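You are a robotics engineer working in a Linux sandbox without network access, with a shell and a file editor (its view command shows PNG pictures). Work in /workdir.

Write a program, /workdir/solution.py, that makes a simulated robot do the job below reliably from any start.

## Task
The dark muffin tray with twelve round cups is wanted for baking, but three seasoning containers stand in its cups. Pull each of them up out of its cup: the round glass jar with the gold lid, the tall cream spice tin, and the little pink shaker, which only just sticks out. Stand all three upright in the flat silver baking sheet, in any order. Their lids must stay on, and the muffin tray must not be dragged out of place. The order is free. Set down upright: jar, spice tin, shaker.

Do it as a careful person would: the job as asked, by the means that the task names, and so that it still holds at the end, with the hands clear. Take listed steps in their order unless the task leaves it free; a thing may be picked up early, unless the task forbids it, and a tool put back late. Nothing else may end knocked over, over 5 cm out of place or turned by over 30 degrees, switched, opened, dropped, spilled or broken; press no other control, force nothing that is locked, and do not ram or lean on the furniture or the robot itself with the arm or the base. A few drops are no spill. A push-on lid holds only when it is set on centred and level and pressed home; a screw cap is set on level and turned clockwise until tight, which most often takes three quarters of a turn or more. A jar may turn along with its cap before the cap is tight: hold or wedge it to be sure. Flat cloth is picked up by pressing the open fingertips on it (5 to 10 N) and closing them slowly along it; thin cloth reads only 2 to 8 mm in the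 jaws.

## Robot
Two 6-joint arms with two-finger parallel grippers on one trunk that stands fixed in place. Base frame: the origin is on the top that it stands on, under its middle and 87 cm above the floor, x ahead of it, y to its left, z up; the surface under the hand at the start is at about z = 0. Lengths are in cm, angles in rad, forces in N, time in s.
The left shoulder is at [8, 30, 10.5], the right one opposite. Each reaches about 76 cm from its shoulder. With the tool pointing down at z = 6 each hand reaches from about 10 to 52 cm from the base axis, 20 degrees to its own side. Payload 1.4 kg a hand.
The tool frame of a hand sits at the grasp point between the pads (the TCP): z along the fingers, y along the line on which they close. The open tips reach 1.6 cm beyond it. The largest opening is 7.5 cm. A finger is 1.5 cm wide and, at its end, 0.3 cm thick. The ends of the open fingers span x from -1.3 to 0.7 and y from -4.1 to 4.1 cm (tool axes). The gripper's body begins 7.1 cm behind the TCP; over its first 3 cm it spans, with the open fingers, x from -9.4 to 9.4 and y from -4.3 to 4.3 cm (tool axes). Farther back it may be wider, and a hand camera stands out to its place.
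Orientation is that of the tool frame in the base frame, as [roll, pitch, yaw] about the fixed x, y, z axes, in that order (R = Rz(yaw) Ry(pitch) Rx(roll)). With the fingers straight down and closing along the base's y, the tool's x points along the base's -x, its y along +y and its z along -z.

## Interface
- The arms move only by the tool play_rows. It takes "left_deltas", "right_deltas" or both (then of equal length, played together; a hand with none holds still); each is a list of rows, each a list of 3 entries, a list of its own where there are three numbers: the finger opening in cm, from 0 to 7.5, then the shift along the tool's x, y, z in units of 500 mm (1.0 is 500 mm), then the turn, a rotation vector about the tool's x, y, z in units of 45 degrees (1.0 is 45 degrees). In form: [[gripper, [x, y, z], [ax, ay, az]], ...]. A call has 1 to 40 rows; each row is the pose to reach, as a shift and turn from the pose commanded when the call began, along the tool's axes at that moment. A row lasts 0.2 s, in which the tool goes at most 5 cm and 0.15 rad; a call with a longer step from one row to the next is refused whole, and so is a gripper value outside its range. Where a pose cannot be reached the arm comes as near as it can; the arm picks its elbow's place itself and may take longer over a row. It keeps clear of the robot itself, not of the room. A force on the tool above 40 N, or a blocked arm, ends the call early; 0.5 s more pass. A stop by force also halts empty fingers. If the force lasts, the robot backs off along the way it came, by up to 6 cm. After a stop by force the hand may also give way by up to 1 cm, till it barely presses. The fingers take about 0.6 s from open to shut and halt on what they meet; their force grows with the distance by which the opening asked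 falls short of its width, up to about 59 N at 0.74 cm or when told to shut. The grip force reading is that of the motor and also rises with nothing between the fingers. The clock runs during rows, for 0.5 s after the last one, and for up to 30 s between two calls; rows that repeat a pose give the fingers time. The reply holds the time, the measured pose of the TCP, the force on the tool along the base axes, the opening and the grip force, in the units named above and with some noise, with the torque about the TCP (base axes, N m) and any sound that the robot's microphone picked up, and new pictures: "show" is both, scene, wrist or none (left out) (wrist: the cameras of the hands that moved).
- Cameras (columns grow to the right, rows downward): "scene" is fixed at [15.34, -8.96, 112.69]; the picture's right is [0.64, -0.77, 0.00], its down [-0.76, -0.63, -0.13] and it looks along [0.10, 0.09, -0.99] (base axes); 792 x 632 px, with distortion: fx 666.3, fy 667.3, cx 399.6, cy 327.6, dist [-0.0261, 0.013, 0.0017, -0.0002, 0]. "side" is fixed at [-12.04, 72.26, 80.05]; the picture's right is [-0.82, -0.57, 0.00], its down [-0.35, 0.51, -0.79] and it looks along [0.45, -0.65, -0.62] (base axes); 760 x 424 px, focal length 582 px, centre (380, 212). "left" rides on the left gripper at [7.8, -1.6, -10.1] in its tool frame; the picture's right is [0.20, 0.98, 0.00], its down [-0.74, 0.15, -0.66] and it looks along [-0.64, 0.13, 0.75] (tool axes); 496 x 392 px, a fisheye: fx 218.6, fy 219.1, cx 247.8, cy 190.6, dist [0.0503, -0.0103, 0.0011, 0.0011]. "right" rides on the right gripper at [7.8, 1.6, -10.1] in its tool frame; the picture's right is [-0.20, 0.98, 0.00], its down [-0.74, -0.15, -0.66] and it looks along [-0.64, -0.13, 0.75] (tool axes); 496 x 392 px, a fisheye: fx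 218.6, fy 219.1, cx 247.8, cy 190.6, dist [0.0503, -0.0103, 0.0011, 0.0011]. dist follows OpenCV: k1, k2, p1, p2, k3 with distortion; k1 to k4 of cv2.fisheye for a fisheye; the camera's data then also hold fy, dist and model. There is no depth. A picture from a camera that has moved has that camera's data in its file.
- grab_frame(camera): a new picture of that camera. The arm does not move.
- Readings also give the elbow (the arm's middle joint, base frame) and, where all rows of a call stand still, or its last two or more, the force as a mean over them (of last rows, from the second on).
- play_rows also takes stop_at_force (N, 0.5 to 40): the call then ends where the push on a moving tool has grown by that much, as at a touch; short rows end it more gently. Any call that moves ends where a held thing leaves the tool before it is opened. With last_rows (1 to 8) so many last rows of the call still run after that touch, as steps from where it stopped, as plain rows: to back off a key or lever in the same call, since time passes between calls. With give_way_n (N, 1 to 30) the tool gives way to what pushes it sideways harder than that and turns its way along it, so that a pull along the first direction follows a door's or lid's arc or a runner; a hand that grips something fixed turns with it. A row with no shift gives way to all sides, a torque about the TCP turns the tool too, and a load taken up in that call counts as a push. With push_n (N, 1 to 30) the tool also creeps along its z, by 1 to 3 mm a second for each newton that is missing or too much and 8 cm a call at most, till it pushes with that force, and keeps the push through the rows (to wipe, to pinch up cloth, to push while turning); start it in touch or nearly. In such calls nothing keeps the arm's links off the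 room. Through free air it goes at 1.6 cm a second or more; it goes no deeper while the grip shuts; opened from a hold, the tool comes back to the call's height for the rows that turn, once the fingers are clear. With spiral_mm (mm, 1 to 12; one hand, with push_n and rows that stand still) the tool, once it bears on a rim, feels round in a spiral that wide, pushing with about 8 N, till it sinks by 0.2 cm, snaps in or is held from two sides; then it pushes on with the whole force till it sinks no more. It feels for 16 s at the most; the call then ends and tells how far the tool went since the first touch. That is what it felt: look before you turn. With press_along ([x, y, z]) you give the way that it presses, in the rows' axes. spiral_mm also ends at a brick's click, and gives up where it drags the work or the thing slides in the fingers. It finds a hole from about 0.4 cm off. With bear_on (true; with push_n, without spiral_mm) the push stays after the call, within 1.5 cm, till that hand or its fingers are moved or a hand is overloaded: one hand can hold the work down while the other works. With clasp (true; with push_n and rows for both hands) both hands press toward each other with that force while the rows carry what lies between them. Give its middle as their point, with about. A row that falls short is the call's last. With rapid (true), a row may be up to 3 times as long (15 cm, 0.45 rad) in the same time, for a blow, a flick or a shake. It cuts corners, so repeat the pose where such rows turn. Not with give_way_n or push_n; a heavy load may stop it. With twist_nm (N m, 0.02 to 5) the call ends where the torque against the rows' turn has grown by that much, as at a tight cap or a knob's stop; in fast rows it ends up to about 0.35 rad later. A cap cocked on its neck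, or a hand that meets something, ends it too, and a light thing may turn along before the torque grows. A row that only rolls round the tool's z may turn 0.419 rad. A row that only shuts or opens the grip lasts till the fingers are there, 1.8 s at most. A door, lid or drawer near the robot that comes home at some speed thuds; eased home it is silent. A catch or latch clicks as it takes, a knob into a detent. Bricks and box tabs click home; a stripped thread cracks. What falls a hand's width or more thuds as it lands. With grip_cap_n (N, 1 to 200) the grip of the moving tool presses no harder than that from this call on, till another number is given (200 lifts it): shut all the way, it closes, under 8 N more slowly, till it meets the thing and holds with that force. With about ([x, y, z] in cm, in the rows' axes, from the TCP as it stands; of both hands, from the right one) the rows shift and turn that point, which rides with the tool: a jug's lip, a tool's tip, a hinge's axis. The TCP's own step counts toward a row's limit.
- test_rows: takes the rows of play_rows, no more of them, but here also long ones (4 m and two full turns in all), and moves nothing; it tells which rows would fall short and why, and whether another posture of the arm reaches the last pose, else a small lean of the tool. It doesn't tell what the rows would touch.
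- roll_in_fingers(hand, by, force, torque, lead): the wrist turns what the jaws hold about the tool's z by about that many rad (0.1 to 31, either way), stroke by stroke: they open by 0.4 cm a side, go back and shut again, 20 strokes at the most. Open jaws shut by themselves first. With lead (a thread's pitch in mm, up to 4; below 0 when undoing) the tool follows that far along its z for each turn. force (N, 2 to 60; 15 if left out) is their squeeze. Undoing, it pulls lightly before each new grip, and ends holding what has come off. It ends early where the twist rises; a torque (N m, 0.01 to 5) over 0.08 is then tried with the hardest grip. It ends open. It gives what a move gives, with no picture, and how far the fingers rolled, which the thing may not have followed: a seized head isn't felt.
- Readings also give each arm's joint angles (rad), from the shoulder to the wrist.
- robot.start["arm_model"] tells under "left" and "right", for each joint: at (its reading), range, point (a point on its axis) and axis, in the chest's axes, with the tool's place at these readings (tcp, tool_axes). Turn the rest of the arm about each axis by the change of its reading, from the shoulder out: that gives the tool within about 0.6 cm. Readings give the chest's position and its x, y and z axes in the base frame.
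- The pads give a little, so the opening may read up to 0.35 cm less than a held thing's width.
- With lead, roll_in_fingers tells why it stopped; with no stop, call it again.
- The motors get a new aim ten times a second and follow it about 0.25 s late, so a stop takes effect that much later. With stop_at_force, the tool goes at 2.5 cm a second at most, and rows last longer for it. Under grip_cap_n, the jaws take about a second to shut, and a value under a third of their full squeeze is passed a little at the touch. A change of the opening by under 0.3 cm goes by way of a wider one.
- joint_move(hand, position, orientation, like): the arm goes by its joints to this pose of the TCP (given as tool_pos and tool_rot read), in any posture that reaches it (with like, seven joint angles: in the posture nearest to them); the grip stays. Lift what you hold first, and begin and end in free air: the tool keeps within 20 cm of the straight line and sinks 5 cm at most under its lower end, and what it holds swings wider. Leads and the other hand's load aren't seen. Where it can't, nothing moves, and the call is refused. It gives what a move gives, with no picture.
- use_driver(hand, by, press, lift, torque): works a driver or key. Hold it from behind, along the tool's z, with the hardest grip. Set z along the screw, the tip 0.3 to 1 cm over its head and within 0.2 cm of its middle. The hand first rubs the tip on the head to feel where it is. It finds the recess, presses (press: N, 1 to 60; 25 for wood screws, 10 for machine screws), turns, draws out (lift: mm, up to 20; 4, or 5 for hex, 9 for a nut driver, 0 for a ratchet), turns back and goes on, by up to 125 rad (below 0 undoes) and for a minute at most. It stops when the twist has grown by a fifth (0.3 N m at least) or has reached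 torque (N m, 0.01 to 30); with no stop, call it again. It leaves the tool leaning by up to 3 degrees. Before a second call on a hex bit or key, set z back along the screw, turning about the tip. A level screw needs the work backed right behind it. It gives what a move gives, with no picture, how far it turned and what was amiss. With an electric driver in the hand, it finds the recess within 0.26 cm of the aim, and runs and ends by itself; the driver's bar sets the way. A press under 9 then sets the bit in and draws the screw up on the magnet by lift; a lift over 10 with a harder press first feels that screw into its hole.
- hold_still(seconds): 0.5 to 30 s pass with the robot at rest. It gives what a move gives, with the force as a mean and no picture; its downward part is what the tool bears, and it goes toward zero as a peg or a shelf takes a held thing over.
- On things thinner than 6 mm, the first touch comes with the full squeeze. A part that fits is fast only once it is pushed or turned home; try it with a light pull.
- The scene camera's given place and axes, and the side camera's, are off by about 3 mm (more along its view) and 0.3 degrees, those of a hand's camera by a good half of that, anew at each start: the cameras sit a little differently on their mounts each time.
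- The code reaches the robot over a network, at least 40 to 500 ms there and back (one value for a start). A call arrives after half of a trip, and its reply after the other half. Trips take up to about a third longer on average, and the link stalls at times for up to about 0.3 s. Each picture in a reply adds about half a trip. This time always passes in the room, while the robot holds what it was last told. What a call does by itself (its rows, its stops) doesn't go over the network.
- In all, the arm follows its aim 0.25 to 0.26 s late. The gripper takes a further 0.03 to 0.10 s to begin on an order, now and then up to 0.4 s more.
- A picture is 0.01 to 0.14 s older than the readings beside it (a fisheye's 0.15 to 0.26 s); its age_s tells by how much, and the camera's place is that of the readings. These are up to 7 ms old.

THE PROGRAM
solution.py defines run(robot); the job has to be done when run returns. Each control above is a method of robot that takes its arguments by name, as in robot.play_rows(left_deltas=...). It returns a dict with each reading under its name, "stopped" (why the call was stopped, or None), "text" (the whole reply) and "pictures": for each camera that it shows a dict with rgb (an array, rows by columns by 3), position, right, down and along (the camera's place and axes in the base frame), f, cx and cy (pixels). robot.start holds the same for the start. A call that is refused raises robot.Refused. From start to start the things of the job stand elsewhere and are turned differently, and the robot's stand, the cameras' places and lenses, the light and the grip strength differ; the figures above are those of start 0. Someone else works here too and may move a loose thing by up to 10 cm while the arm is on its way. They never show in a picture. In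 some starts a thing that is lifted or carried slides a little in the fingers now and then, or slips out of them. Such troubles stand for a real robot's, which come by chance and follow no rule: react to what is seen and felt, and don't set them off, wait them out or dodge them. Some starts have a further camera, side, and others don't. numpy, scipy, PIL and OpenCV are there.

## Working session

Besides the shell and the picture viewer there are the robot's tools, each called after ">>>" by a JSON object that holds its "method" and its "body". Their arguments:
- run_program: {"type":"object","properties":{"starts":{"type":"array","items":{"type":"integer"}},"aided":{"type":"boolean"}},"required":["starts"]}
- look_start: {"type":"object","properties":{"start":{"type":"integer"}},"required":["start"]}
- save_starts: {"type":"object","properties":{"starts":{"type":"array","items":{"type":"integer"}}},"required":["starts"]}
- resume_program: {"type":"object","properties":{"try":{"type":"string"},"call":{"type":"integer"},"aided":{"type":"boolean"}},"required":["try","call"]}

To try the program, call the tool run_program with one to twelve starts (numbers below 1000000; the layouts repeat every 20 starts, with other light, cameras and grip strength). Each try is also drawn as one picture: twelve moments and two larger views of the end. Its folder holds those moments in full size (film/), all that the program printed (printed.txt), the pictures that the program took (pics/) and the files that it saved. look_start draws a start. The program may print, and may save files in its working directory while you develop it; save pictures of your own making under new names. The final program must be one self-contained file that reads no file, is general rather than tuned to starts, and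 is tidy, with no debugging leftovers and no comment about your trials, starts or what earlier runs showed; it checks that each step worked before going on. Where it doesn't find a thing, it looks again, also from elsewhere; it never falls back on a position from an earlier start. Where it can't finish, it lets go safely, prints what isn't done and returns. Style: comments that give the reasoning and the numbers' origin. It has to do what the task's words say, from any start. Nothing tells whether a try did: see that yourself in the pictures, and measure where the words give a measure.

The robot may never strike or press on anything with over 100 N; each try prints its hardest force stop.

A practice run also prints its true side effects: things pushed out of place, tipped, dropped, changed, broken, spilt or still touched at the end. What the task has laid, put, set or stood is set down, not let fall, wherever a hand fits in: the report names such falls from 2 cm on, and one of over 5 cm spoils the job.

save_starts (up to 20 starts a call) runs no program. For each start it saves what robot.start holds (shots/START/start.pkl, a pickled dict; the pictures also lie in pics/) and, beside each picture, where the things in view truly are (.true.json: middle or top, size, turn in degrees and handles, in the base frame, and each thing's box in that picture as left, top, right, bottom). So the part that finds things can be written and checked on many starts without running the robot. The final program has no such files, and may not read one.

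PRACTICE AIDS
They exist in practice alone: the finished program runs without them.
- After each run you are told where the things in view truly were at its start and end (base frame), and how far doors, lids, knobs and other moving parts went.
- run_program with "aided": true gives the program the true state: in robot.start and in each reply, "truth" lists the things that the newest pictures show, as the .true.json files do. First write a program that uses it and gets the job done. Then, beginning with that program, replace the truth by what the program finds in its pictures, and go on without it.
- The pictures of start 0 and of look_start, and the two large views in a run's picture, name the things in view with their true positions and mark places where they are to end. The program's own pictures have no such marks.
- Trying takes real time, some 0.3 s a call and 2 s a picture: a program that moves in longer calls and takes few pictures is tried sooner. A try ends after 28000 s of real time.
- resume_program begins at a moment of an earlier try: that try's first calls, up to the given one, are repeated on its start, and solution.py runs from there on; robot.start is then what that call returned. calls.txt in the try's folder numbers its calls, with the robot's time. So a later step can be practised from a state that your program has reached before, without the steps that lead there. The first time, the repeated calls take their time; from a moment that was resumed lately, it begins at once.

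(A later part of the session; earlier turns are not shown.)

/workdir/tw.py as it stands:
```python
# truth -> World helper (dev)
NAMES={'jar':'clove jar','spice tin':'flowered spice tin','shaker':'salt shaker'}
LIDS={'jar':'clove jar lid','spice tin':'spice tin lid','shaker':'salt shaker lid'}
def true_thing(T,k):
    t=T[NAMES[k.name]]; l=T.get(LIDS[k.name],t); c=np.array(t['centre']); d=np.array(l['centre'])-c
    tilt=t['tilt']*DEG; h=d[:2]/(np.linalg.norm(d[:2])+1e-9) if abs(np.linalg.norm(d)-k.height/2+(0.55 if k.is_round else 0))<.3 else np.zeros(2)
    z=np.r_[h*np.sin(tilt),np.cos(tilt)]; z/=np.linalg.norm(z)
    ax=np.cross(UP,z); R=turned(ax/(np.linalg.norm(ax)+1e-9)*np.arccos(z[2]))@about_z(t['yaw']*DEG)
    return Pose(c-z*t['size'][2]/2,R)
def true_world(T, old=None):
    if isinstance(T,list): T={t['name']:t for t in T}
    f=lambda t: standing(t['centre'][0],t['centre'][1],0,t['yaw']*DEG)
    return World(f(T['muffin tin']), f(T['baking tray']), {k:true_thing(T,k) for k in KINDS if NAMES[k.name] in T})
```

```bash
cd /workdir && wc -l src/*.py && cat build.sh && cat src/p1_base.py
```

```text
    35 src/dev.py
   340 src/p1_base.py
   537 src/p2_vision.py
   267 src/p3_plan.py
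   458 src/p4_act.py
    19 src/rec.py
   104 src/x1.py
    25 src/x2.py
    32 src/x3.py
    52 src/x4.py
    38 src/x5.py
  1907 total
#!/bin/bash
# build.sh dev|final
cd /workdir
if [ "$1" = final ]; then for f in src/p?_*.py; do grep -v '# DEV$' $f; echo; echo; done | sed -e :a -e '/^\n*$/{$d;N;ba' -e '}' > solution.py
else for f in src/p?_*.py tw.py src/dev.py $2; do cat $f; echo; echo; done > solution.py; fi
python3 -c "import ast;ast.parse(open('solution.py').read())" && wc -l solution.py
"""Move the jar, the spice tin and the shaker from the muffin tray to the baking sheet.

Lengths are in cm, angles in rad, forces in N; places are in the base frame.
"""
import itertools
from contextlib import contextmanager
from dataclasses import dataclass, field, replace
from functools import cached_property

import cv2
import numpy as np
from scipy.ndimage import gaussian_filter1d, maximum_filter1d, median_filter, uniform_filter1d
from scipy.spatial.transform import Rotation, Slerp

UP = np.array([0.0, 0.0, 1.0])
DEG = np.pi / 180

# ------------------------------------------------------------------ the things

# Measured sizes of the muffin tray (four by three conical cups) and of the baking sheet.
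TRAY_HALF, TRAY_CORNER, TRAY_TOP = (17.5, 13.25), 2.5, 3.3
CUPS = np.array([(u, v) for u in (-12, -4, 4, 12) for v in (-8.25, 0, 8.25)])
CUP_RIM, CUP_SEAT = 3.5, 3.0       # the jar and the tin are too wide to sink below the seat
CUP_WALL = (2.5, 3.05, CUP_RIM), (0.4, CUP_SEAT, TRAY_TOP)      # radii and their heights
SHEET_HALF, SHEET_CORNER, SHEET_TOP = (19.5, 13.5), 2.3, 1.8
SHEET_FLOOR_HALF, SHEET_FLOOR = (17.75, 11.75), 0.4


@dataclass(frozen=True, eq=False)
class Kind:
    name: str
    half: tuple        # half length and half width of the body
    height: float      # with the lid
    lid: float         # height of the lid
    brim: float        # how far the lid juts out
    is_round: bool
    hold: float        # the pads pinch it this high over its foot
    short: float       # and this far short of its axis
    play: float        # how much wider than the body the jaws open on the way in
    lean: float        # best lean of the fingers from straight down


# The pads reach 2.5 to 3 cm up from where they pinch, and they pop a push-on lid if they bear on it.
# So the tin is held low, with nearly 3 cm to slide before they meet its brim, and with their middle on its
# axis so that it slides without swinging. The shaker is held deep in its cup, by steep fingers that fit in
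# beside it. The jar is held at the height of its weight, with its lid just clear of the gripper's body.
JAR = Kind("jar", (3.1, 3.1), 10.2, 1.2, 0.0, True, 5.0, 0.0, 1.3, 45 * DEG)
TIN = Kind("spice tin", (2.5, 1.75), 9.6, 0.5, 0.1, False, 3.2, 0.75, 3.0, 30 * DEG)
SHAKER = Kind("shaker", (1.7, 1.4), 4.7, 0.5, 0.0, False, 1.7, -0.1, 0.9, 15 * DEG)
KINDS = (JAR, TIN, SHAKER)


def about_z(angle):
    """Rotation matrices about the vertical."""
    cos, sin = np.cos(angle), np.sin(angle)
    return np.stack([cos, -sin, 0 * cos, sin, cos, 0 * cos, 0 * cos, 0 * cos, 0 * cos + 1], -1).reshape(np.shape(angle) + (3, 3))


def turned(rotvec):
    return Rotation.from_rotvec(np.reshape(rotvec, (-1, 3))).as_matrix().reshape(np.shape(rotvec) + (3,))


def turn_between(start, end):
    """Rotation vector, in base axes, that takes the axes `start` to `end`."""
    return Rotation.from_matrix(end @ start.T).as_rotvec()


def wrap(angle):
    return (angle + np.pi) % (2 * np.pi) - np.pi


@dataclass
class Pose:
    """A place and axes (columns). Both may have leading dimensions, for many poses at once."""
    at: np.ndarray
    axes: np.ndarray

    def __getitem__(self, index):
        return Pose(self.at[index], self.axes[index])

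    def __matmul__(self, other):
        return Pose(self.at + (self.axes @ other.at[..., None])[..., 0], self.axes @ other.axes)

    def inverse(self):
        back = np.swapaxes(self.axes, -1, -2)
        return Pose(-(back @ self.at[..., None])[..., 0], back)

    def place(self, points):
        """Points given in this frame, in the base frame."""
        return points @ np.swapaxes(self.axes, -1, -2) + self.at[..., None, :]

    def local(self, points):
        """Points of the base frame, in this (single) frame."""
        return (points - self.at) @ self.axes

    def shifted(self, by):
        return Pose(self.at + by, self.axes)

    def backed(self, by):
        """Moved back along its own z."""
        return Pose(self.at - by * self.axes[..., 2], self.axes)

    @property
    def yaw(self):
        return np.arctan2(self.axes[..., 1, 0], self.axes[..., 0, 0])


def standing(x, y, z, yaw):
    x, y, z, yaw = np.broadcast_arrays(x, y, z, yaw)
    return Pose(np.stack([x, y, z], -1).astype(float), about_z(yaw))


def leaning(at, heading, lean):
    """Tool poses whose jaws close level and whose fingers lean from straight down toward `heading`."""
    heading, lean, _ = np.broadcast_arrays(heading, lean, np.asarray(at)[..., 0])
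    ch, sh, cl, sl = np.cos(heading), np.sin(heading), np.cos(lean), np.sin(lean)
    columns = ([-cl * ch, -cl * sh, -sl], [-sh, ch, 0 * ch], [sl * ch, sl * sh, -cl])
    axes = np.stack([np.stack(c, -1) for c in columns], -1)
    return Pose(np.broadcast_to(at, heading.shape + (3,)).astype(float), axes)


NOWHERE = standing(-1000, 0, 0, 0)       # for what has not been seen yet


def close_to(pose, other, distance, angle):
    return np.linalg.norm(pose.at - other.at) < distance and np.linalg.norm(turn_between(pose.axes, other.axes)) < angle


@dataclass
class World:
    """Where things are. A thing's frame lies in the middle of its foot, with x along its length."""
    tray: Pose
    sheet: Pose
    things: dict = field(default_factory=dict)

    def without(self, kind):
        return replace(self, things={k: p for k, p in self.things.items() if k is not kind})

    def with_thing(self, kind, pose):
        return replace(self, things={**self.things, kind: pose})

    def with_flats(self, tray, sheet):
        """The tray and the sheet in new places. What stands on them goes along."""
        things = dict(self.things)
        for before, now, half in ((self.tray, tray, TRAY_HALF), (self.sheet, sheet, SHEET_HALF)):
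            things.update({kind: now @ before.inverse() @ pose for kind, pose in self.things.items()
                           if outside(before.local(pose.at), half) < 0})
        return World(tray, sheet, things)


def outside(points, half):
    """Distance of points from a rectangle round the origin, negative inside."""
    dx, dy = np.abs(points[..., 0]) - half[0], np.abs(points[..., 1]) - half[1]
    return joined(dx, dy)


def joined(a, b):
    """Signed distance from a body, given the signed distances along two crossing directions."""
    return np.hypot(np.maximum(a, 0), np.maximum(b, 0)) + np.minimum(np.maximum(a, b), 0)


def from_thing(kind, pose, points):
    q = pose.local(points)
    side = np.hypot(q[..., 0], q[..., 1]) - kind.half[0] if kind.is_round else outside(q, kind.half)
    return joined(side, np.abs(q[..., 2] - kind.height / 2) - kind.height / 2)


def skin(kind):
    """Points round a thing, from its foot to its top."""
    angle = np.arange(8) * np.pi / 4
    ring = np.stack([np.cos(angle), np.sin(angle)], -1)
    ring = (ring if kind.is_round else np.round(ring)) * kind.half
    return np.array([(x, y, z) for z in np.linspace(0, kind.height, 5) for x, y in ring])


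def middle_of(kind, pose):
    return Pose(pose.at + pose.axes[..., 2] * kind.height / 2, pose.axes)


def tilt_of(pose):
    return np.arccos(np.clip(pose.axes[..., 2, 2], -1, 1))


def from_ground(world, points):
    """Distance from the counter, the sheet's rim and the tray, the latter taken as a solid block."""
    z = points[..., 2]
    tray = joined(outside(world.tray.local(points), TRAY_HALF), z - TRAY_TOP)
    rim_half = (SHEET_HALF[0] - SHEET_FLOOR_HALF[0]) / 2
    rim = joined(np.abs(outside(world.sheet.local(points), SHEET_HALF) + rim_half) - rim_half, z - SHEET_TOP)
    return np.minimum(np.minimum(tray, rim), z - SHEET_FLOOR)


def ground_height(world, points):
    """What a thing comes to rest on under these points."""
    in_tray, in_sheet = world.tray.local(points), world.sheet.local(points)
    column = np.clip(np.floor(in_tray[..., 0] / 8) * 8 + 4, -12, 12)
    row = np.clip(np.round(in_tray[..., 1] / 8.25), -1, 1) * 8.25
    off_cup = np.hypot(in_tray[..., 0] - column, in_tray[..., 1] - row)
    return np.select([outside(in_sheet, SHEET_FLOOR_HALF) < 0, outside(in_sheet, SHEET_HALF) < 0, outside(in_tray, TRAY_HALF) > 0],
                     [SHEET_FLOOR, SHEET_TOP, 0], np.interp(off_cup, *CUP_WALL))


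def from_things(world, points):
    gap = np.full(points.shape[:-1], np.inf)
    for kind, pose in world.things.items():
        gap = np.minimum(gap, from_thing(kind, pose, points))
    return gap


# ------------------------------------------------------------------ the arms

FULL_OPENING = 7.5
FINGER_TIPS = 1.6      # beyond the TCP
PINCH = 0.9            # the pads press hardest near their tips, this far beyond the TCP
MAST_RADIUS, SHOULDER_RADIUS = 5.5, 6.0      # the trunk at the origin and the arms' own mounts


def finger_corners(opening):
    """The corners of each finger and points along its outer edge, in tool axes."""
    one = np.array([(0.7, 0, 1.6), (-1.3, 0, 1.6), (-1.3, 0.3, 1.6), *np.linspace((0.7, 0.3, 1.6), (0.7, 1.2, -1.5), 12),
                    (0.7, 3.1, -5.6), (0.7, 2.8, -7.1), (0.7, 0, -7.1), (-7.5, 0, -7.1)]) + (0, opening / 2, 0)
    return np.array([one, one * (1, -1, 1)])


def tool_reading(reply, side):
    return Pose(np.array(reply[f"{side}_tool_pos"]), Rotation.from_euler("xyz", reply[f"{side}_tool_rot"]).as_matrix())


class Linkage:
    """One arm: a base turn, three parallel pitch joints, a wrist yaw and a roll whose axes cross."""

    def __init__(self, side, start):
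        model, chest = start["arm_model"][side], np.array(start["chest position"])
        point, axis = np.array(model["point"]) + chest, np.array(model["axis"])
        self.side, self.sign = side, 1 if side == "left" else -1
        self.base = point[0, :2]
        self.shoulder = np.linalg.norm(point[1, :2] - self.base), point[1, 2]
        forearm = point[4] - point[3]
        cross = point[6] + axis[6] * ((point[5] - point[6]) @ axis[6])
        self.links = [np.linalg.norm(v) for v in (point[3] - point[1], forearm, cross - point[4])]
        self.cross = np.array(model["tool_axes"]) @ (cross - model["tcp"] - chest)
        # The forearm is cranked: it does not point the way that the joint readings add up to.
        self.crank = model["at"][1] + model["at"][3] - np.arctan2(np.linalg.norm(forearm[:2]), forearm[2])
        self.limits = np.array(model["range"])[[1, 3, 4, 5, 6]]
        # The readings err as if each joint's zero were off by a degree or two, and besides by small
        # shifts of the base and of the tool. These twelve numbers are learnt from the hand's camera.
        self.offsets = np.zeros(12)
        self.doubt = np.diag(np.square([1.7 * DEG] * 6 + [0.7, 0.7, 0.15] + [0.2] * 3))
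        self.home = self.joint_motions(tool_reading(start, side))[:3]

    def bearing(self, at):
        return np.arctan2(at[..., 1] - self.base[1], at[..., 0] - self.base[0])

    def distance(self, at):
        return np.linalg.norm(at[..., :2] - self.base, axis=-1)

    def solve(self, tool):
        """For tool poses: the reserve to the limits of reach (cm), the wrist's yaw and the joints' places."""
        upper, fore, short = self.links
        cross = tool.at + tool.axes @ self.cross
        bearing = self.bearing(cross)
        out = about_z(bearing)[..., 0]
        across = np.cross(UP, out)
        x, z = tool.axes[..., 0], tool.axes[..., 2]
        yaw = np.arcsin(np.clip((z * across).sum(-1), -1, 1))
        pitch = np.arctan2((z * out).sum(-1), z[..., 2]) % (2 * np.pi)

        def pointing(angle):
            return out * np.sin(angle)[..., None] + UP * np.cos(angle)[..., None]

        shoulder = np.append(self.base, self.shoulder[1]) + out * self.shoulder[0]
        wrist = cross - short * pointing(pitch)
        span = np.linalg.norm(wrist - shoulder, axis=-1)
        bend = np.arccos(np.clip((span ** 2 - upper ** 2 - fore ** 2) / (2 * upper * fore), -1, 1))
        raised = (np.arctan2(((wrist - shoulder) * out).sum(-1), (wrist - shoulder)[..., 2])
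                  - np.arctan2(fore * np.sin(bend), upper + fore * np.cos(bend)))
        unrolled = np.cross(across, pointing(pitch))
        roll = np.arctan2((x * np.cross(z, unrolled)).sum(-1), (x * unrolled).sum(-1))
        joints = np.stack([raised, bend + self.crank, pitch - raised - bend - self.crank, yaw + np.pi / 2, roll], -1)
        to_limit = np.minimum(joints - self.limits[:, 0], self.limits[:, 1] - joints).min(-1)
        # An angle counts by the arc that it moves the tool through, on a lever of about 15 cm.
        reserve = np.minimum(upper + fore - span, 15 * np.minimum(to_limit, 110 * DEG - np.abs(bearing)))
        return reserve, yaw, np.stack([shoulder, shoulder + upper * pointing(raised), wrist, cross], -2)

    def joint_motions(self, tool):
        """The tool's shift and turn (rows) for a small turn of each joint (columns)."""
        shoulder, elbow, wrist, cross = np.moveaxis(self.solve(tool)[2], -2, 0)
        across = about_z(self.bearing(cross))[..., 1]
        base = 0 * cross + np.append(self.base, 0)
        axes = np.stack([0 * cross + UP, across, across, across, np.cross(across, cross - wrist) / self.links[2],
                         tool.axes[..., 2]], -2)
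        levers = tool.at[..., None, :] - np.stack([base, shoulder, elbow, wrist, cross, cross], -2)
        return np.swapaxes(np.concatenate([np.cross(axes, levers), axes], -1), -1, -2)

    def error_terms(self, tool):
        """How the tool's error depends on the offsets. Its place reads about true where the arm starts."""
        terms = np.zeros(tool.at.shape[:-1] + (6, 12))
        terms[..., :6] = self.joint_motions(tool)
        terms[..., :3, :6] -= self.home
        terms[..., :3, 6:9], terms[..., :3, 9:] = np.eye(3), tool.axes
        return terms

    def corrected(self, tool, near, sign):
        error = sign * self.error_terms(near) @ self.offsets
        return Pose(tool.at + error[..., :3], turned(error[..., 3:]) @ tool.axes)

    def as_true(self, read):
        return self.corrected(read, read, 1)

    def as_read(self, true):
        return self.corrected(true, self.corrected(true, true, -1), -1)

    def learn(self, read, error, information):
        """A Kalman update by the error that is left at this pose, as the hand's camera has measured it."""
        # Sag and friction add about a millimetre and a third of a degree from one pose to the next.
        self.doubt = self.doubt + np.diag(np.square([0.2 * DEG] * 6 + [0.1] * 6))
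        terms = self.error_terms(read)
        self.doubt = np.linalg.inv(np.linalg.inv(self.doubt) + terms.T @ information @ terms)
        self.offsets = self.offsets + self.doubt @ terms.T @ information @ error

    def hand_balls(self):
        """Balls (x, y, z, radius in tool axes) that cover the gripper's body, its motor and its camera."""
        body = [(x, y, -8.6, 1.7) for x in (0, -4, -8) for y in (-3.3, 0, 3.3)]
        motor = [(-4.4, 0, z, 3.4) for z in (-12, -16)]
        camera = [(7.8, -1.6 * self.sign, -10.1, 2.0), (5, -1.1 * self.sign, -11.5, 1.2), (2, -0.5 * self.sign, -13, 1.2)]
        return np.array(body + motor + camera)

    @staticmethod
    def finger_balls(opening):
        """The same for the fingers: thin at the tips, ribbed and broad toward the body."""
        one = np.array([(-0.3, 0.1, 0.9, 0.8), (-0.4, 0.4, -1.2, 1.0), (-0.5, 1.0, -3.6, 1.3), (-0.5, 1.6, -6.2, 1.6),
                        (-3.5, 0.3, -3.5, 1.0), (-6.5, 0.3, -6.2, 1.0)]) + (0, opening / 2, 0, 0)
        return np.concatenate([one, one * (1, -1, 1, 1)])

    @staticmethod
    def arm_balls(joints):
        """Centres and radii of balls along the upper arm, the forearm and the wrist."""
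        share = np.array([0.25, 0.5, 0.75, 1.0])[:, None]
        centres = [joints[..., k, None, :] * (1 - share) + joints[..., k + 1, None, :] * share for k in range(3)]
        return np.concatenate(centres, -2), np.array([4, 4, 4.5, 6, 5, 4, 4, 5, 4.5, 4.5, 4.5, 4.5])
```

```bash
cd /workdir && cat src/p2_vision.py
```

```text
# ------------------------------------------------------------------ pictures and outlines

def sample(image, pixels):
    """The image's values at these pixels, interpolated; zero outside it."""
    flat = np.float32(np.clip(pixels, -10, 5000)).reshape(-1, 2)
    padded = np.concatenate([flat, np.zeros((-len(flat) % 1024, 2), np.float32)]).reshape(-1, 1024, 2)
    values = cv2.remap(image, padded, None, cv2.INTER_LINEAR).reshape((-1,) + image.shape[2:])
    return values[:len(flat)].reshape(pixels.shape[:-1] + image.shape[2:])


def edge_field(rgb):
    """Each pixel's edge as contrast times (cos, sin) of twice its direction, in units of the picture's grain.

    The doubled angle makes light-to-dark and dark-to-light the same, and lets clutter average to zero.
    """
    smooth = cv2.GaussianBlur(np.float32(rgb), (0, 0), 0.9)
    level = cv2.GaussianBlur(smooth.mean(2), (0, 0), 6)[..., None] + 25
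    gx, gy = cv2.Scharr(smooth, -1, 1, 0) / level, cv2.Scharr(smooth, -1, 0, 1) / level
    tensor = np.dstack([(gx * gx - gy * gy).sum(2), 2 * (gx * gy).sum(2)])
    contrast = np.sqrt(np.linalg.norm(tensor, axis=2))
    grain = max(np.median(contrast[rgb.max(2) > 12]), 0.15)
    return tensor / (contrast[..., None] + 1e-6) / np.float32(grain)


def saturated(edges):
    """So that a faint edge counts nearly as much as a glaring one, and grain hardly at all."""
    contrast = np.linalg.norm(edges, axis=-1, keepdims=True)
    return edges * contrast / (contrast ** 2 + 9)


class Picture:
    """One camera's picture with its lens and place. `covered` marks the pixels that show the robot."""

    def __init__(self, data):
        self.rgb = np.asarray(data["rgb"])
        axes = np.stack([data["right"], data["down"], data["along"]], -1)
        self.pose = Pose(np.array(data["position"], float), Rotation.from_matrix(axes).as_matrix())
        self.focal = np.array([data["f"], data.get("fy", data["f"])])
        self.centre = np.array([data["cx"], data["cy"]])
        self.dist, self.fisheye = data.get("dist"), data.get("model") == "fisheye"
        self.edges = edge_field(self.rgb)
        self.covered = np.ones(self.rgb.shape[:2], np.uint8)
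        self.covered[4:-4, 4:-4] = 0
        if self.fisheye:
            # The picture ends in a black circle, which is no edge of anything.
            rows, columns = np.indices(self.covered.shape)
            self.covered[np.hypot(columns - self.centre[0], rows - self.centre[1]) > 1.12 * self.focal[0]] = 1
        self.blurred = {}
        self.earlier = None       # a picture from the same place, if there is one

    @cached_property
    def tint(self):
        """Lightness, redness and yellowness as log ratios to the white counter, which undoes a colour cast."""
        logs = np.log(cv2.GaussianBlur(np.float32(self.rgb), (0, 0), 1.2) + 4)
        light = logs.mean(2)
        low, high = np.percentile(light, (80, 93))       # the counter is the largest bright thing in view
        red, green, blue = np.moveaxis(logs - np.median(logs[(light >= low) & (light <= high)], 0), -1, 0)
        return np.dstack([(red + green + blue) / 3, red - green, (red + green) / 2 - blue])

    @cached_property
    def changed(self):
        """From 0 to 1, how surely a pixel differs from the earlier picture. Shadows count for little."""
        difference = np.linalg.norm((self.tint - self.earlier.tint) * np.float32((0.5, 2, 1.5)), axis=2)
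        return np.clip((difference - 2 * np.median(difference)) / 0.06, 0, 1)

    def project(self, points):
        x, y, z = np.moveaxis(self.pose.local(points), -1, 0)
        if self.fisheye:
            off_axis = np.hypot(x, y) + 1e-9
            angle = np.arctan2(off_axis, z)
            scale = angle * np.polyval([*self.dist[::-1], 1], np.minimum(angle, 1.3) ** 2) / off_axis
            u, v = x * scale, y * scale
        else:
            u, v = x / np.maximum(z, 1), y / np.maximum(z, 1)
            if self.dist is not None:
                k1, k2, p1, p2, k3 = self.dist
                r2 = np.minimum(u * u + v * v, 1.5)
                radial = 1 + r2 * (k1 + r2 * (k2 + r2 * k3))
                u, v = (u * radial + 2 * p1 * u * v + p2 * (r2 + 2 * u * u),
                        v * radial + 2 * p2 * u * v + p1 * (r2 + 2 * v * v))
        return np.stack([u, v], -1) * self.focal + self.centre

    def cover(self, corners, margin):
        """Mark the convex body with these corners as robot, with a margin in pixels."""
        hull = cv2.convexHull(np.int32(np.clip(self.project(corners), -3000, 3000)))
        cv2.fillConvexPoly(self.covered, hull, 1)
        cv2.polylines(self.covered, [np.concatenate([hull, hull[:1]])], True, 1, 2 * margin)
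        self.blurred = {}

    def shows(self, points):
        return sample(1 - self.covered, self.project(points)) > 0

    def evidence(self, blur):
        """The saturated edges, smeared so that an outline that is a few pixels off still feels them."""
        if blur not in self.blurred:
            field_ = saturated(self.edges) * (1 - self.covered)[..., None]
            self.blurred[blur] = cv2.GaussianBlur(field_, (0, 0), blur) * np.float32(np.hypot(1, blur / 1.5))
        return self.blurred[blur]


PIECE = 0.02         # a piece of edge is two points this close: a place and a direction
EDGE_STEP = 0.3      # from piece to piece, on a container


def edges_along(corners, step, closed=False):
    """Short pieces (pairs of points) spaced along a polyline."""
    corners = np.array(corners, float)
    if closed:
        corners = np.concatenate([corners, corners[:1]])
    run = np.concatenate([[0], np.cumsum(np.linalg.norm(np.diff(corners, axis=0), axis=1))])
    count = max(int(run[-1] / step), 2)
    at = (np.arange(count)[:, None] + 0.5) * run[-1] / count + (0, PIECE)
    return np.stack([np.interp(at, run, corners[:, k]) for k in range(3)], -1)


def rounded(half, corner, z, step, middle=(0, 0)):
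    """Pieces along a level rectangle with round corners; a circle where the corners meet."""
    angle = (np.arange(48) + 0.5) * np.pi / 24
    ring = np.stack([np.cos(angle), np.sin(angle)], -1)
    ring = ring * corner + np.sign(ring) * (np.array(half) - corner) + middle
    return edges_along(np.column_stack([ring, np.full(48, z)]), step, closed=True)


TRAY_OUTLINE = np.concatenate([rounded(TRAY_HALF, TRAY_CORNER, TRAY_TOP, 0.8)]
                              + [rounded((CUP_RIM, CUP_RIM), CUP_RIM, TRAY_TOP, 0.8, cup) for cup in CUPS])
# The sheet shows three lines: the two sides of its rolled rim, and the sheen where its wall meets its floor.
SHEET_OUTLINE = np.concatenate([rounded(np.subtract(SHEET_HALF, inset), SHEET_CORNER - inset, z, 0.8)
                                for inset, z in ((0.1, 1.7), (0.55, 1.8), (1.4, 0.7))])


@dataclass
class Shape:
    """How a container looks. Each piece of edge and each dab of colour has the normals of its faces."""
    pieces: np.ndarray
    normals: np.ndarray      # two for each piece; zero where it always shows
    dabs: np.ndarray
    dab_normals: np.ndarray
    on_lid: np.ndarray


def box_edges(half, bottom, top, step):
    low, high = np.array([-half[0], -half[1], bottom]), np.array([half[0], half[1], top])
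    for i, j in itertools.combinations(range(3), 2):
        for side_i, side_j in itertools.product((-1, 1), repeat=2):
            ends = np.array([low, high])
            ends[:, i], ends[:, j] = (high if side_i > 0 else low)[i], (high if side_j > 0 else low)[j]
            pieces = edges_along(ends, step)
            yield pieces, np.broadcast_to([side_i * np.eye(3)[i], side_j * np.eye(3)[j]], pieces.shape)


def jar_edges(kind, step):
    """The jar's edges for a camera that lies along its x."""
    radius, seam = kind.half[0], kind.height - kind.lid
    wall = 0.25           # the glass is this thick, and its foot is rounded by as much
    for r, z, facing in ((radius, kind.height, 1), (radius, seam, 0), (radius - wall, 0.05, -1)):
        pieces = rounded((r, r), r, z, step)
        outward = pieces[:, 0] * (1, 1, 0) / r
        yield pieces, np.stack([outward, outward * (not facing) + UP * facing], 1)
    # A line of sight grazes it 75 degrees round from a hand's camera and 90 from afar.
    for r, bottom, top in ((radius, 0.6, seam - 1.1), (radius - wall, 0.6, seam - 1.1), (radius, seam, kind.height)):
        for angle in (-82 * DEG, 82 * DEG):
            pieces = edges_along([(r * np.cos(angle), r * np.sin(angle), z) for z in (bottom, top)],
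                                 step if r == radius else 2 * step)
            yield pieces, np.zeros(pieces.shape)


def shape_of(kind, step=EDGE_STEP):
    seam = kind.height - kind.lid
    if kind.is_round:
        parts = list(jar_edges(kind, step))
    else:
        # The lid's underside and the body's top are hidden in the seam.
        body = [(p, n) for p, n in box_edges(kind.half, 0, seam, step) if n[0, 1, 2] <= 0]
        lid = [(p, n if n[0, 1, 2] >= 0 else n[:, [0, 0]])
               for p, n in box_edges(np.add(kind.half, kind.brim), seam, kind.height, step)]
        parts = body + lid
    spread = [np.array((u, v)) for u in (-0.55, 0, 0.55) for v in (-0.55, 0, 0.55)]
    dabs = [((*(s * kind.half), kind.height), UP) for s in spread]
    for normal in ((1, 0, 0), (-1, 0, 0), (0, 1, 0), (0, -1, 0)):
        dabs += [((*(np.add(normal[:2], np.array(normal[1::-1]) * u / 2) * kind.half), seam * (0.55 + v / 2)), normal)
                 for u, v in spread]
    return Shape(*(np.concatenate(column) for column in zip(*parts)),
                 *(np.array(column, float) for column in zip(*dabs)), np.arange(len(dabs)) < len(spread))


SHAPES = {kind: shape_of(kind) for kind in KINDS}


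def facing(kind, pose, eye):
    """The pose itself, but the round jar turned about its axis toward the camera."""
    if not kind.is_round:
        return pose
    sight = ((eye - pose.at)[..., None, :] @ pose.axes)[..., 0, :]
    return Pose(pose.at, pose.axes @ about_z(np.arctan2(sight[..., 1], sight[..., 0])))


def turned_to(points, normals, pose, eye):
    """Cosines between faces' normals and the way to the camera, for a shape in one or many poses."""
    sight = (eye - pose.at)[..., None, :] @ pose.axes - points
    return (sight * normals).sum(-1) / np.linalg.norm(sight, axis=-1)


def edges_shown(pieces, normals, pose, eye):
    """An edge shows where a face that ends in it looks toward the camera. A face that is seen
    almost edge-on counts as turned away, or its two edges would both claim one line in the picture."""
    cosines = np.maximum(*(turned_to(pieces[:, 0], normals[:, k], pose, eye) for k in (0, 1)))
    return (cosines > 0.08) | ~normals.any((1, 2))


def thing_outline(kind, pose, eye):
    """The edges that a thing shows to a camera at `eye`, in the base frame."""
    shape, pose = SHAPES[kind], facing(kind, pose, eye)
    return placed(pose, shape.pieces[edges_shown(shape.pieces, shape.normals, pose, eye)])


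def placed(pose, pieces):
    return pieces @ pose.axes.T + pose.at


def unhidden(picture, points, world):
    """Which of these points neither a container nor the tray hides from the camera."""
    sight = picture.pose.at - points
    reach = np.linalg.norm(sight, axis=-1, keepdims=True)
    steps = np.minimum(np.arange(0.5, 30, 0.7)[:, None, None], reach)
    free = from_things(world, points + steps * sight / reach).min(0) > 0.15
    # A line of sight that begins under the tray's top has to leave by a cup's mouth, or beside the tray.
    sunk = points[:, 2] < TRAY_TOP - 0.05
    exit_ = world.tray.local(points + sight * ((TRAY_TOP - points[:, 2]) / np.maximum(sight[:, 2], 1e-3))[:, None])
    start = world.tray.local(points)
    cup = CUPS[np.linalg.norm(start[:, None, :2] - CUPS, axis=2).argmin(1)]
    by_mouth = np.linalg.norm(exit_[:, :2] - cup, axis=1) < CUP_RIM - 0.1
    beside = (outside(start, TRAY_HALF) > 0) & (outside(exit_, TRAY_HALF) > 0)
    return free & (~sunk | by_mouth | beside)


def in_view(picture, pieces, world):
    return pieces[picture.shows(pieces[:, 0]) & unhidden(picture, pieces[:, 0], world)]


# ------------------------------------------------------------------ fitting outlines

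def nudge(change, frame):
    """The rigid motions that shift by change[:3] and turn by change[3:], in a frame's axes and about its place."""
    return frame @ Pose(change[..., :3], turned(change[..., 3:])) @ frame.inverse()


def normals_of(pixels):
    """For pieces in a picture: the unit normal, and the cosine and sine of twice its angle."""
    along = pixels[..., 1, :] - pixels[..., 0, :]
    along = along / (np.linalg.norm(along, axis=-1, keepdims=True) + 1e-9)
    normal = np.stack([along[..., 1], -along[..., 0]], -1)
    return normal, np.stack([normal[..., 0] ** 2 - normal[..., 1] ** 2, 2 * normal[..., 0] * normal[..., 1]], -1)


def pixels_of(picture, pieces, poses):
    return picture.project(poses.place(pieces.reshape(-1, 3))).reshape(len(poses.at), -1, 2, 2)


def agreement(picture, pieces, poses, blur):
    """How well each piece of an outline lies on an edge, in each of many poses."""
    pixels = pixels_of(picture, pieces, poses)
    return (sample(picture.evidence(blur), pixels[:, :, 0]) * normals_of(pixels)[1]).sum(-1)


def nearest_edges(picture, pieces, motions, window):
    """For each piece: the offset along its normal to the best edge within the window, that edge's
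    contrast, and how far along the normal the further motions take the piece, compared with the first."""
    pixels = pixels_of(picture, pieces, motions)
    here, (normal, doubled) = pixels[0, :, 0], normals_of(pixels[0])
    offsets = np.arange(-window - 0.5, window + 0.6, 0.25)
    profile = (sample(picture.edges, here[:, None] + offsets[:, None] * normal[:, None]) * doubled[:, None]).sum(-1)
    profile = gaussian_filter1d(profile, 1.5, axis=1, mode="nearest")
    offset = offsets[profile.argmax(1)]
    usable = (np.abs(offset) <= window) & (sample(1 - picture.covered, here) > 0)
    return offset, profile.max(1) * usable, ((pixels[1:, :, 0] - here) * normal).sum(-1).T


@dataclass
class Match:
    motion: Pose              # takes the outline to where the pictures show it
    support: float            # share of the outline that then lies on an edge
    information: np.ndarray   # inverse covariance of the motion, from the pictures alone


def align(views, frame, spread, tries=1200):
    """Move outlines, given as (picture, pieces), rigidly onto the pictures' edges.

    `spread` is how far they are likely to be off: three shifts and three turns, in `frame`.
    A random search that narrows down finds the right edges, and least squares settles on them.
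    """
    spread, random = np.array(spread, float), np.random.default_rng(0)
    total = sum(len(pieces) for _, pieces in views)
    views = [(picture, pieces) for picture, pieces in views if len(pieces)]
    if total < 15:
        return Match(nudge(np.zeros(6), frame), 0.0, np.zeros((6, 6)))
    best = np.zeros((1, 6))
    for blur, width, count in ((4, 1.0, tries), (3, 0.35, tries // 2), (2, 0.16, tries // 3), (1.2, 0.08, tries // 3)):
        trial = np.concatenate([best, best[random.integers(len(best), size=count)] + width * random.normal(size=(count, 6))])
        motions = nudge(trial * spread, frame)
        score = np.concatenate([agreement(picture, pieces[::total // 200 + 1], motions, blur)
                                for picture, pieces in views], 1).mean(1)
        best = trial[np.argsort(0.004 * (trial ** 2).sum(1) - score)[:int(4 * blur)]]
    change, small = best[0], 1e-3
    for window in (3.0, 3.0, 2.0, 2.0, 1.5, 1.5):
        motions = nudge(change * spread + small * np.eye(7, 6, -1), frame)
        offset, contrast, moved = (np.concatenate(column) for column in
                                   zip(*(nearest_edges(picture, pieces, motions, window) for picture, pieces in views)))
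        found = contrast > 2
        # Neighbouring pieces err alike, so each counts as a measurement good to 2 pixels only.
        weight = found * contrast ** 2 / (contrast ** 2 + 16) / (1 + (2.5 * offset / window) ** 2) / 2 ** 2
        information = (moved.T * weight) @ moved / small ** 2
        change = change + np.linalg.solve(information * np.outer(spread, spread) + np.eye(6),
                                          spread * (moved.T @ (weight * offset)) / small - change)
    return Match(nudge(change * spread, frame), np.mean(found & (np.abs(offset) <= 1.25)), information)


def cover_own_hand(picture, tool, opening=None):
    """Mark the gripper's body in a hand camera's picture and, given their opening, the fingers."""
    picture.cover(tool.place(np.array(list(itertools.product((1.2, -9.4), (-5, 0, 5), (-7.1, -11, -25))))), 4)
    for finger in finger_corners(opening) if opening is not None else ():
        picture.cover(tool.place(finger), 5)


def cover_arm(picture, arm, tool):
    """Mark an arm and its hand in a fixed camera's picture."""
    links, radii = arm.arm_balls(arm.solve(tool)[2])
    balls = np.concatenate([arm.hand_balls(), arm.finger_balls(FULL_OPENING)])
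    for centre, radius in zip(np.concatenate([links, tool.place(balls[:, :3])]), np.concatenate([radii, balls[:, 3] + 1])):
        depth = picture.pose.local(centre)[2]
        if depth > 20:
            picture.cover(centre[None], int(picture.focal[0] * radius / depth))


# ------------------------------------------------------------------ finding the tray and the sheet

def flat_candidates(picture, outline, count=4):
    """The likeliest poses of a flat outline anywhere on the counter, by correlation in a view from above."""
    cell, corner = 0.5, np.array([-10.0, -90.0])
    x, y = np.meshgrid(np.arange(0, 100, cell / 2), np.arange(0, 180, cell / 2))
    plane = np.stack([x + corner[0], y + corner[1], np.full(x.shape, outline[:, 0, 2].mean())], -1)
    shown = cv2.erode(np.uint8(picture.shows(plane)), np.ones((5, 5), np.uint8))
    if not shown.any():
        return []
    edges = saturated(edge_field(sample(picture.rgb, picture.project(plane)))) * shown[..., None]
    # Each piece in view also costs a little, or a half-hidden match would lose against clutter in full view.
    layers = cv2.GaussianBlur(np.dstack([edges, np.float32(-0.15) * shown]), (0, 0), 1.8)[::2, ::2]
    yaws, reach, scores = np.arange(0, 180, 2.5) * DEG, 50, []
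    for yaw in yaws:
        pieces = (outline @ about_z(yaw).T)[..., :2] / cell
        column, row = np.int32(np.round(pieces[:, 0]).T) + reach
        kernel = np.zeros((2 * reach + 1, 2 * reach + 1, 3), np.float32)
        np.add.at(kernel, (row, column), np.column_stack([normals_of(pieces)[1], np.ones(len(pieces))]))
        scores.append(sum(cv2.filter2D(layers[..., k], -1, kernel[..., k], borderType=cv2.BORDER_CONSTANT) for k in range(3)))
    scores, found = np.array(scores), []
    for _ in range(count):
        turn, row, column = np.unravel_index(scores.argmax(), scores.shape)
        found.append(standing(corner[0] + column * cell, corner[1] + row * cell, 0, yaws[turn]))
        scores[:, max(row - 5, 0):row + 6, max(column - 5, 0):column + 7] = -np.inf
    return found


def find_flat(pictures, outline, expected, apart_from=NOWHERE):
    """The pose of the tray or the sheet, or None, from the first of these pictures that shows it well."""
    def fitted(picture, guess):
        pieces = placed(guess, outline)
        pieces = pieces[picture.shows(pieces[:, 0])]
        share = len(pieces) / len(outline)
        # A straight edge or two would fit in many places; and the two can't lie within each other.
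        if share < 0.3 or np.linalg.norm(guess.at - apart_from.at) < 1.6 * TRAY_HALF[1]:
            return 0, None
        motion = align([(picture, pieces)], guess, (0.4, 0.4, 0, 0, 0, 0.015), 300).motion
        fit = agreement(picture, pieces, motion[None], 0.6).mean()
        # A true match reaches 0.75 to 0.95; the tray against itself, one row of cups out, up to 0.65.
        return ((fit - 0.5) * share if fit > 0.68 else 0), motion @ guess

    for picture in pictures:
        guesses = [expected] + flat_candidates(picture, outline)
        score, pose = max((fitted(picture, guess) for guess in guesses), key=lambda fit: fit[0])
        if score > 0:
            # Both look the same when turned half round.
            return pose @ standing(0, 0, 0, np.pi) if pose.axes[:, 0] @ expected.axes[:, 0] < 0 else pose
    return None


def match_flats(picture, world, pivot, spread):
    """How the tray, or else the sheet, would have to move about a pivot to lie as a picture shows it; or None."""
    # The tray's sharp cups tell far more than the sheet's rolled rim.
    for pose, outline, trust in ((world.tray, TRAY_OUTLINE, 1.0), (world.sheet, SHEET_OUTLINE, 0.02)):
        pieces = in_view(picture, placed(pose, outline), world)
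        match = align([(picture, pieces)], Pose(pivot, np.eye(3)), spread)
        if len(pieces) > 80 and match.support > 0.58:
            return replace(match, information=trust * match.information)
    return None


# ------------------------------------------------------------------ finding the containers

SURE = 0.95      # of edge support plus 0.4 times colour share: no need to search on


def looks_like(kind, tint, on_lid):
    """Whether tints (lightness, redness, yellowness) could be this container's; loose, for shade and sheen."""
    light, red, yellow = np.moveaxis(tint, -1, 0)
    if kind is JAR:
        return np.where(on_lid, (yellow > 0.4) & (red < 0.35), (red < 0.06) & (yellow < 0.4))
    if kind is TIN:
        return (yellow > 0.07) & (red < 0.3 * yellow + 0.04) & (light + yellow > -0.6)
    return np.where(on_lid, (light > -0.6) & (yellow < 0.35), (red > 0.25) & (light > -1.4))


def explained(picture, kind, poses, blur, stride=1):
    """For many poses of a thing: the pixels of edge that its outline finds, less a share of its length."""
    shape, eye = SHAPES[kind], picture.pose.at
    poses, pieces = facing(kind, poses, eye), shape.pieces[::stride]
    pixels = pixels_of(picture, pieces, poses)
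    length = np.linalg.norm(pixels[:, :, 1] - pixels[:, :, 0], axis=-1) * stride * EDGE_STEP / PIECE
    length *= edges_shown(pieces, shape.normals[::stride], poses, eye) * (sample(1 - picture.covered, pixels[:, :, 0]) > 0)
    return (length * ((sample(picture.evidence(blur), pixels[:, :, 0]) * normals_of(pixels)[1]).sum(-1) - 0.35)).sum(1)


def likeness(picture, kind, poses, blur, stride=3):
    """For many poses of a thing: how well its edges and its colours fit the picture, each up to 1."""
    shape, eye = SHAPES[kind], picture.pose.at
    poses = facing(kind, poses, eye)
    pieces, normals = shape.pieces[::stride], shape.normals[::stride]
    shown = edges_shown(pieces, normals, poses, eye)
    edges = (agreement(picture, pieces, poses, blur) * shown).sum(1) / np.maximum(shown.sum(1), 1)
    dabs = poses.place(shape.dabs)
    weight = np.maximum(turned_to(shape.dabs, shape.dab_normals, poses, eye) - 0.25, 0) * picture.shows(dabs)
    right = looks_like(kind, sample(picture.tint, picture.project(dabs)), shape.on_lid)
    return edges, (right * weight).sum(1) / (weight.sum(1) + 1e-6)


def at_rest(kind, middles, axes, world):
    """Poses with the thing's middle over these places and with these axes, lowered onto what is below."""
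    poses = Pose(middles * (1, 1, 0) - axes[..., 2] * kind.height / 2, axes)
    points = poses.place(skin(kind))
    return poses.shifted(UP * (ground_height(world, points) - points[..., 2]).max(-1)[:, None])


def attitudes(kind, tilts):
    """Axes of a thing that leans by these angles, in every direction and on either of its sides."""
    axes = []
    for tilt in tilts:
        whole_turn = 360 if tilt else 1 if kind.is_round else 180
        for side in (0, 90) if tilt and not kind.is_round else (0,):
            axes += list(about_z(np.arange(0, whole_turn, 15) * DEG) @ turned((0, tilt * DEG, 0)) @ about_z(side * DEG))
    return np.array(axes)


def guesses_at(kind, places, tilts, world):
    axes = attitudes(kind, tilts)
    return at_rest(kind, np.repeat(places, len(axes), 0), np.tile(axes, (len(places), 1, 1)), world)


def refine(pictures, kind, guess, world, spread, axes=np.eye(3), tries=400):
    """Fit a thing near a guess. Returns its pose, and the shares of its edges and of its colours that fit."""
    for share in (1.0, 0.6):        # twice, as other edges may have come into view
        views = [(p, in_view(p, thing_outline(kind, guess, p.pose.at), world.without(kind))) for p in pictures]
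        match = align(views, Pose(middle_of(kind, guess).at, axes), np.multiply(spread, share), tries)
        guess, tries = match.motion @ guess, tries // 4
    colours = [likeness(picture, kind, guess[None], 1.2)[1][0] for picture, _ in views]
    return guess, match.support, np.average(colours, weights=[len(pieces) + 1e-6 for _, pieces in views])


def best_guesses(pictures, kind, guesses, count, blur=3, handicap=0.0):
    """The few best of many poses, leaving out near twins."""
    score = np.concatenate([
        np.mean([edges + 0.4 * colours for edges, colours in (likeness(p, kind, guesses[k:k + 2000], blur) for p in pictures)], 0)
        for k in range(0, len(guesses.at), 2000)]) - handicap
    return best_of(kind, guesses, score, count)


def best_of(kind, guesses, score, count):
    ends, best = np.concatenate([guesses.at, guesses.at + guesses.axes[..., 2] * kind.height], 1), []
    for _ in range(count):
        pick = score.argmax()
        if np.isfinite(score[pick]):
            best.append(guesses[pick])
        alike = kind.is_round | (np.abs(guesses.axes[..., 0] @ guesses.axes[pick][:, 0]) > 0.9)
        score[alike & (np.linalg.norm(ends - ends[pick], axis=1) < 1.2)] = -np.inf
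    return best


def odd_places(picture, kind, world, count=150):
    """Places where a picture shows a patch that stands out from its surroundings in this thing's colours."""
    x, y = (grid.ravel() for grid in np.meshgrid(np.arange(5, 70, 0.8), np.arange(-70, 75, 0.8)))
    places = np.column_stack([x, y, 0 * x])
    surround = np.dstack([cv2.resize(median_filter(channel[::4, ::4], 21), channel.shape[::-1])
                          for channel in np.moveaxis(picture.tint, -1, 0)])
    odd = np.linalg.norm((picture.tint - surround) * (0.5, 3, 2), axis=2)
    odd = odd * (looks_like(kind, picture.tint, True) | looks_like(kind, picture.tint, False)) * (1 - picture.covered)
    odd = cv2.GaussianBlur(np.float32(np.minimum(odd, 0.5)), (0, 0), 4)
    points = places + UP * (ground_height(world, places) + kind.half[0] * 1.5)[:, None]
    score = sample(odd, picture.project(points)) * unhidden(picture, points + UP * 3, world.without(kind))
    if kind in world.things:       # what falls stays near
        score = score / (1 + (np.linalg.norm(places - world.things[kind].at * (1, 1, 0), axis=1) / 20) ** 2)
    return places[np.argsort(-score)[:count]]


def find_thing(pictures, kind, world):
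    """A container's pose, or None. It is sought where it was, then in the cups, then anywhere and anyhow."""
    def judged(guesses, spread):
        fits = [refine(pictures, kind, guess, world, spread) for guess in guesses]
        fits = [(support + 0.4 * colours, pose) for pose, support, colours in fits
                if support > 0.45 and colours > 0.3 and from_things(world.without(kind), middle_of(kind, pose).at) > 0]
        return max(fits, key=lambda fit: fit[0], default=(0, None))

    upright, any_way = (0.3, 0.3, 0.05, 0.02, 0.02, 0.12), (0.5, 0.5, 0.4, 0.12, 0.12, 0.12)
    best = judged([world.things[kind]], upright) if kind in world.things else (0, None)
    if best[0] < SURE:
        cups = guesses_at(kind, world.tray.place(np.column_stack([CUPS, np.zeros(len(CUPS))])), (0,), world)
        best = max(best, judged(best_guesses(pictures, kind, cups, 3), upright), key=lambda fit: fit[0])
    if best[0] < SURE:
        places = odd_places(pictures[0], kind, world)
        for tilts, spread in (((0,), upright), ((90, 70, 45), any_way)):
            guesses = best_guesses(pictures, kind, guesses_at(kind, places, tilts, world), 8 if len(tilts) > 1 else 4)
            best = max(best, judged(guesses, spread), key=lambda fit: fit[0])
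    return best[1]


def pose_in_hand(picture, kind, tool, expected, world):
    """Where a held thing is now. Flat jaws let it only slide along them and swing about their closing line."""
    down, ahead, swing = (grid.ravel() for grid in np.meshgrid(
        np.arange(-0.6, 4.6, 0.3), np.arange(-1.5, 1.6, 0.5), np.arange(-56, 57, 7) * DEG))
    closing = tool.axes[:, 1]
    forward = np.cross(closing, UP) / np.linalg.norm(np.cross(closing, UP))
    frame = Pose(tool.backed(-PINCH).at, np.stack([forward, closing, np.cross(forward, closing)], -1))
    guesses = nudge(np.column_stack([ahead, 0 * down, -down, 0 * down, swing, 0 * down]), frame) @ expected
    guesses = best_of(kind, guesses, explained(picture, kind, guesses, 3, 2), 6)
    spread = (0.25, 0.08, 0.2, 0.015, 0.05, 0.015)
    fits = [refine([picture], kind, guess, world, spread, frame.axes)[0] for guess in [expected] + guesses]
    scores = np.array([explained(picture, kind, pose[None], 0.8)[0] - 40 * np.linalg.norm(turn_between(expected.axes, pose.axes))
                       for pose in fits])
    # An outline explains some 200 pixels of edge where it fits, and next to none after a slide.
    scores[0] += 70
    return fits[scores.argmax()]
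```

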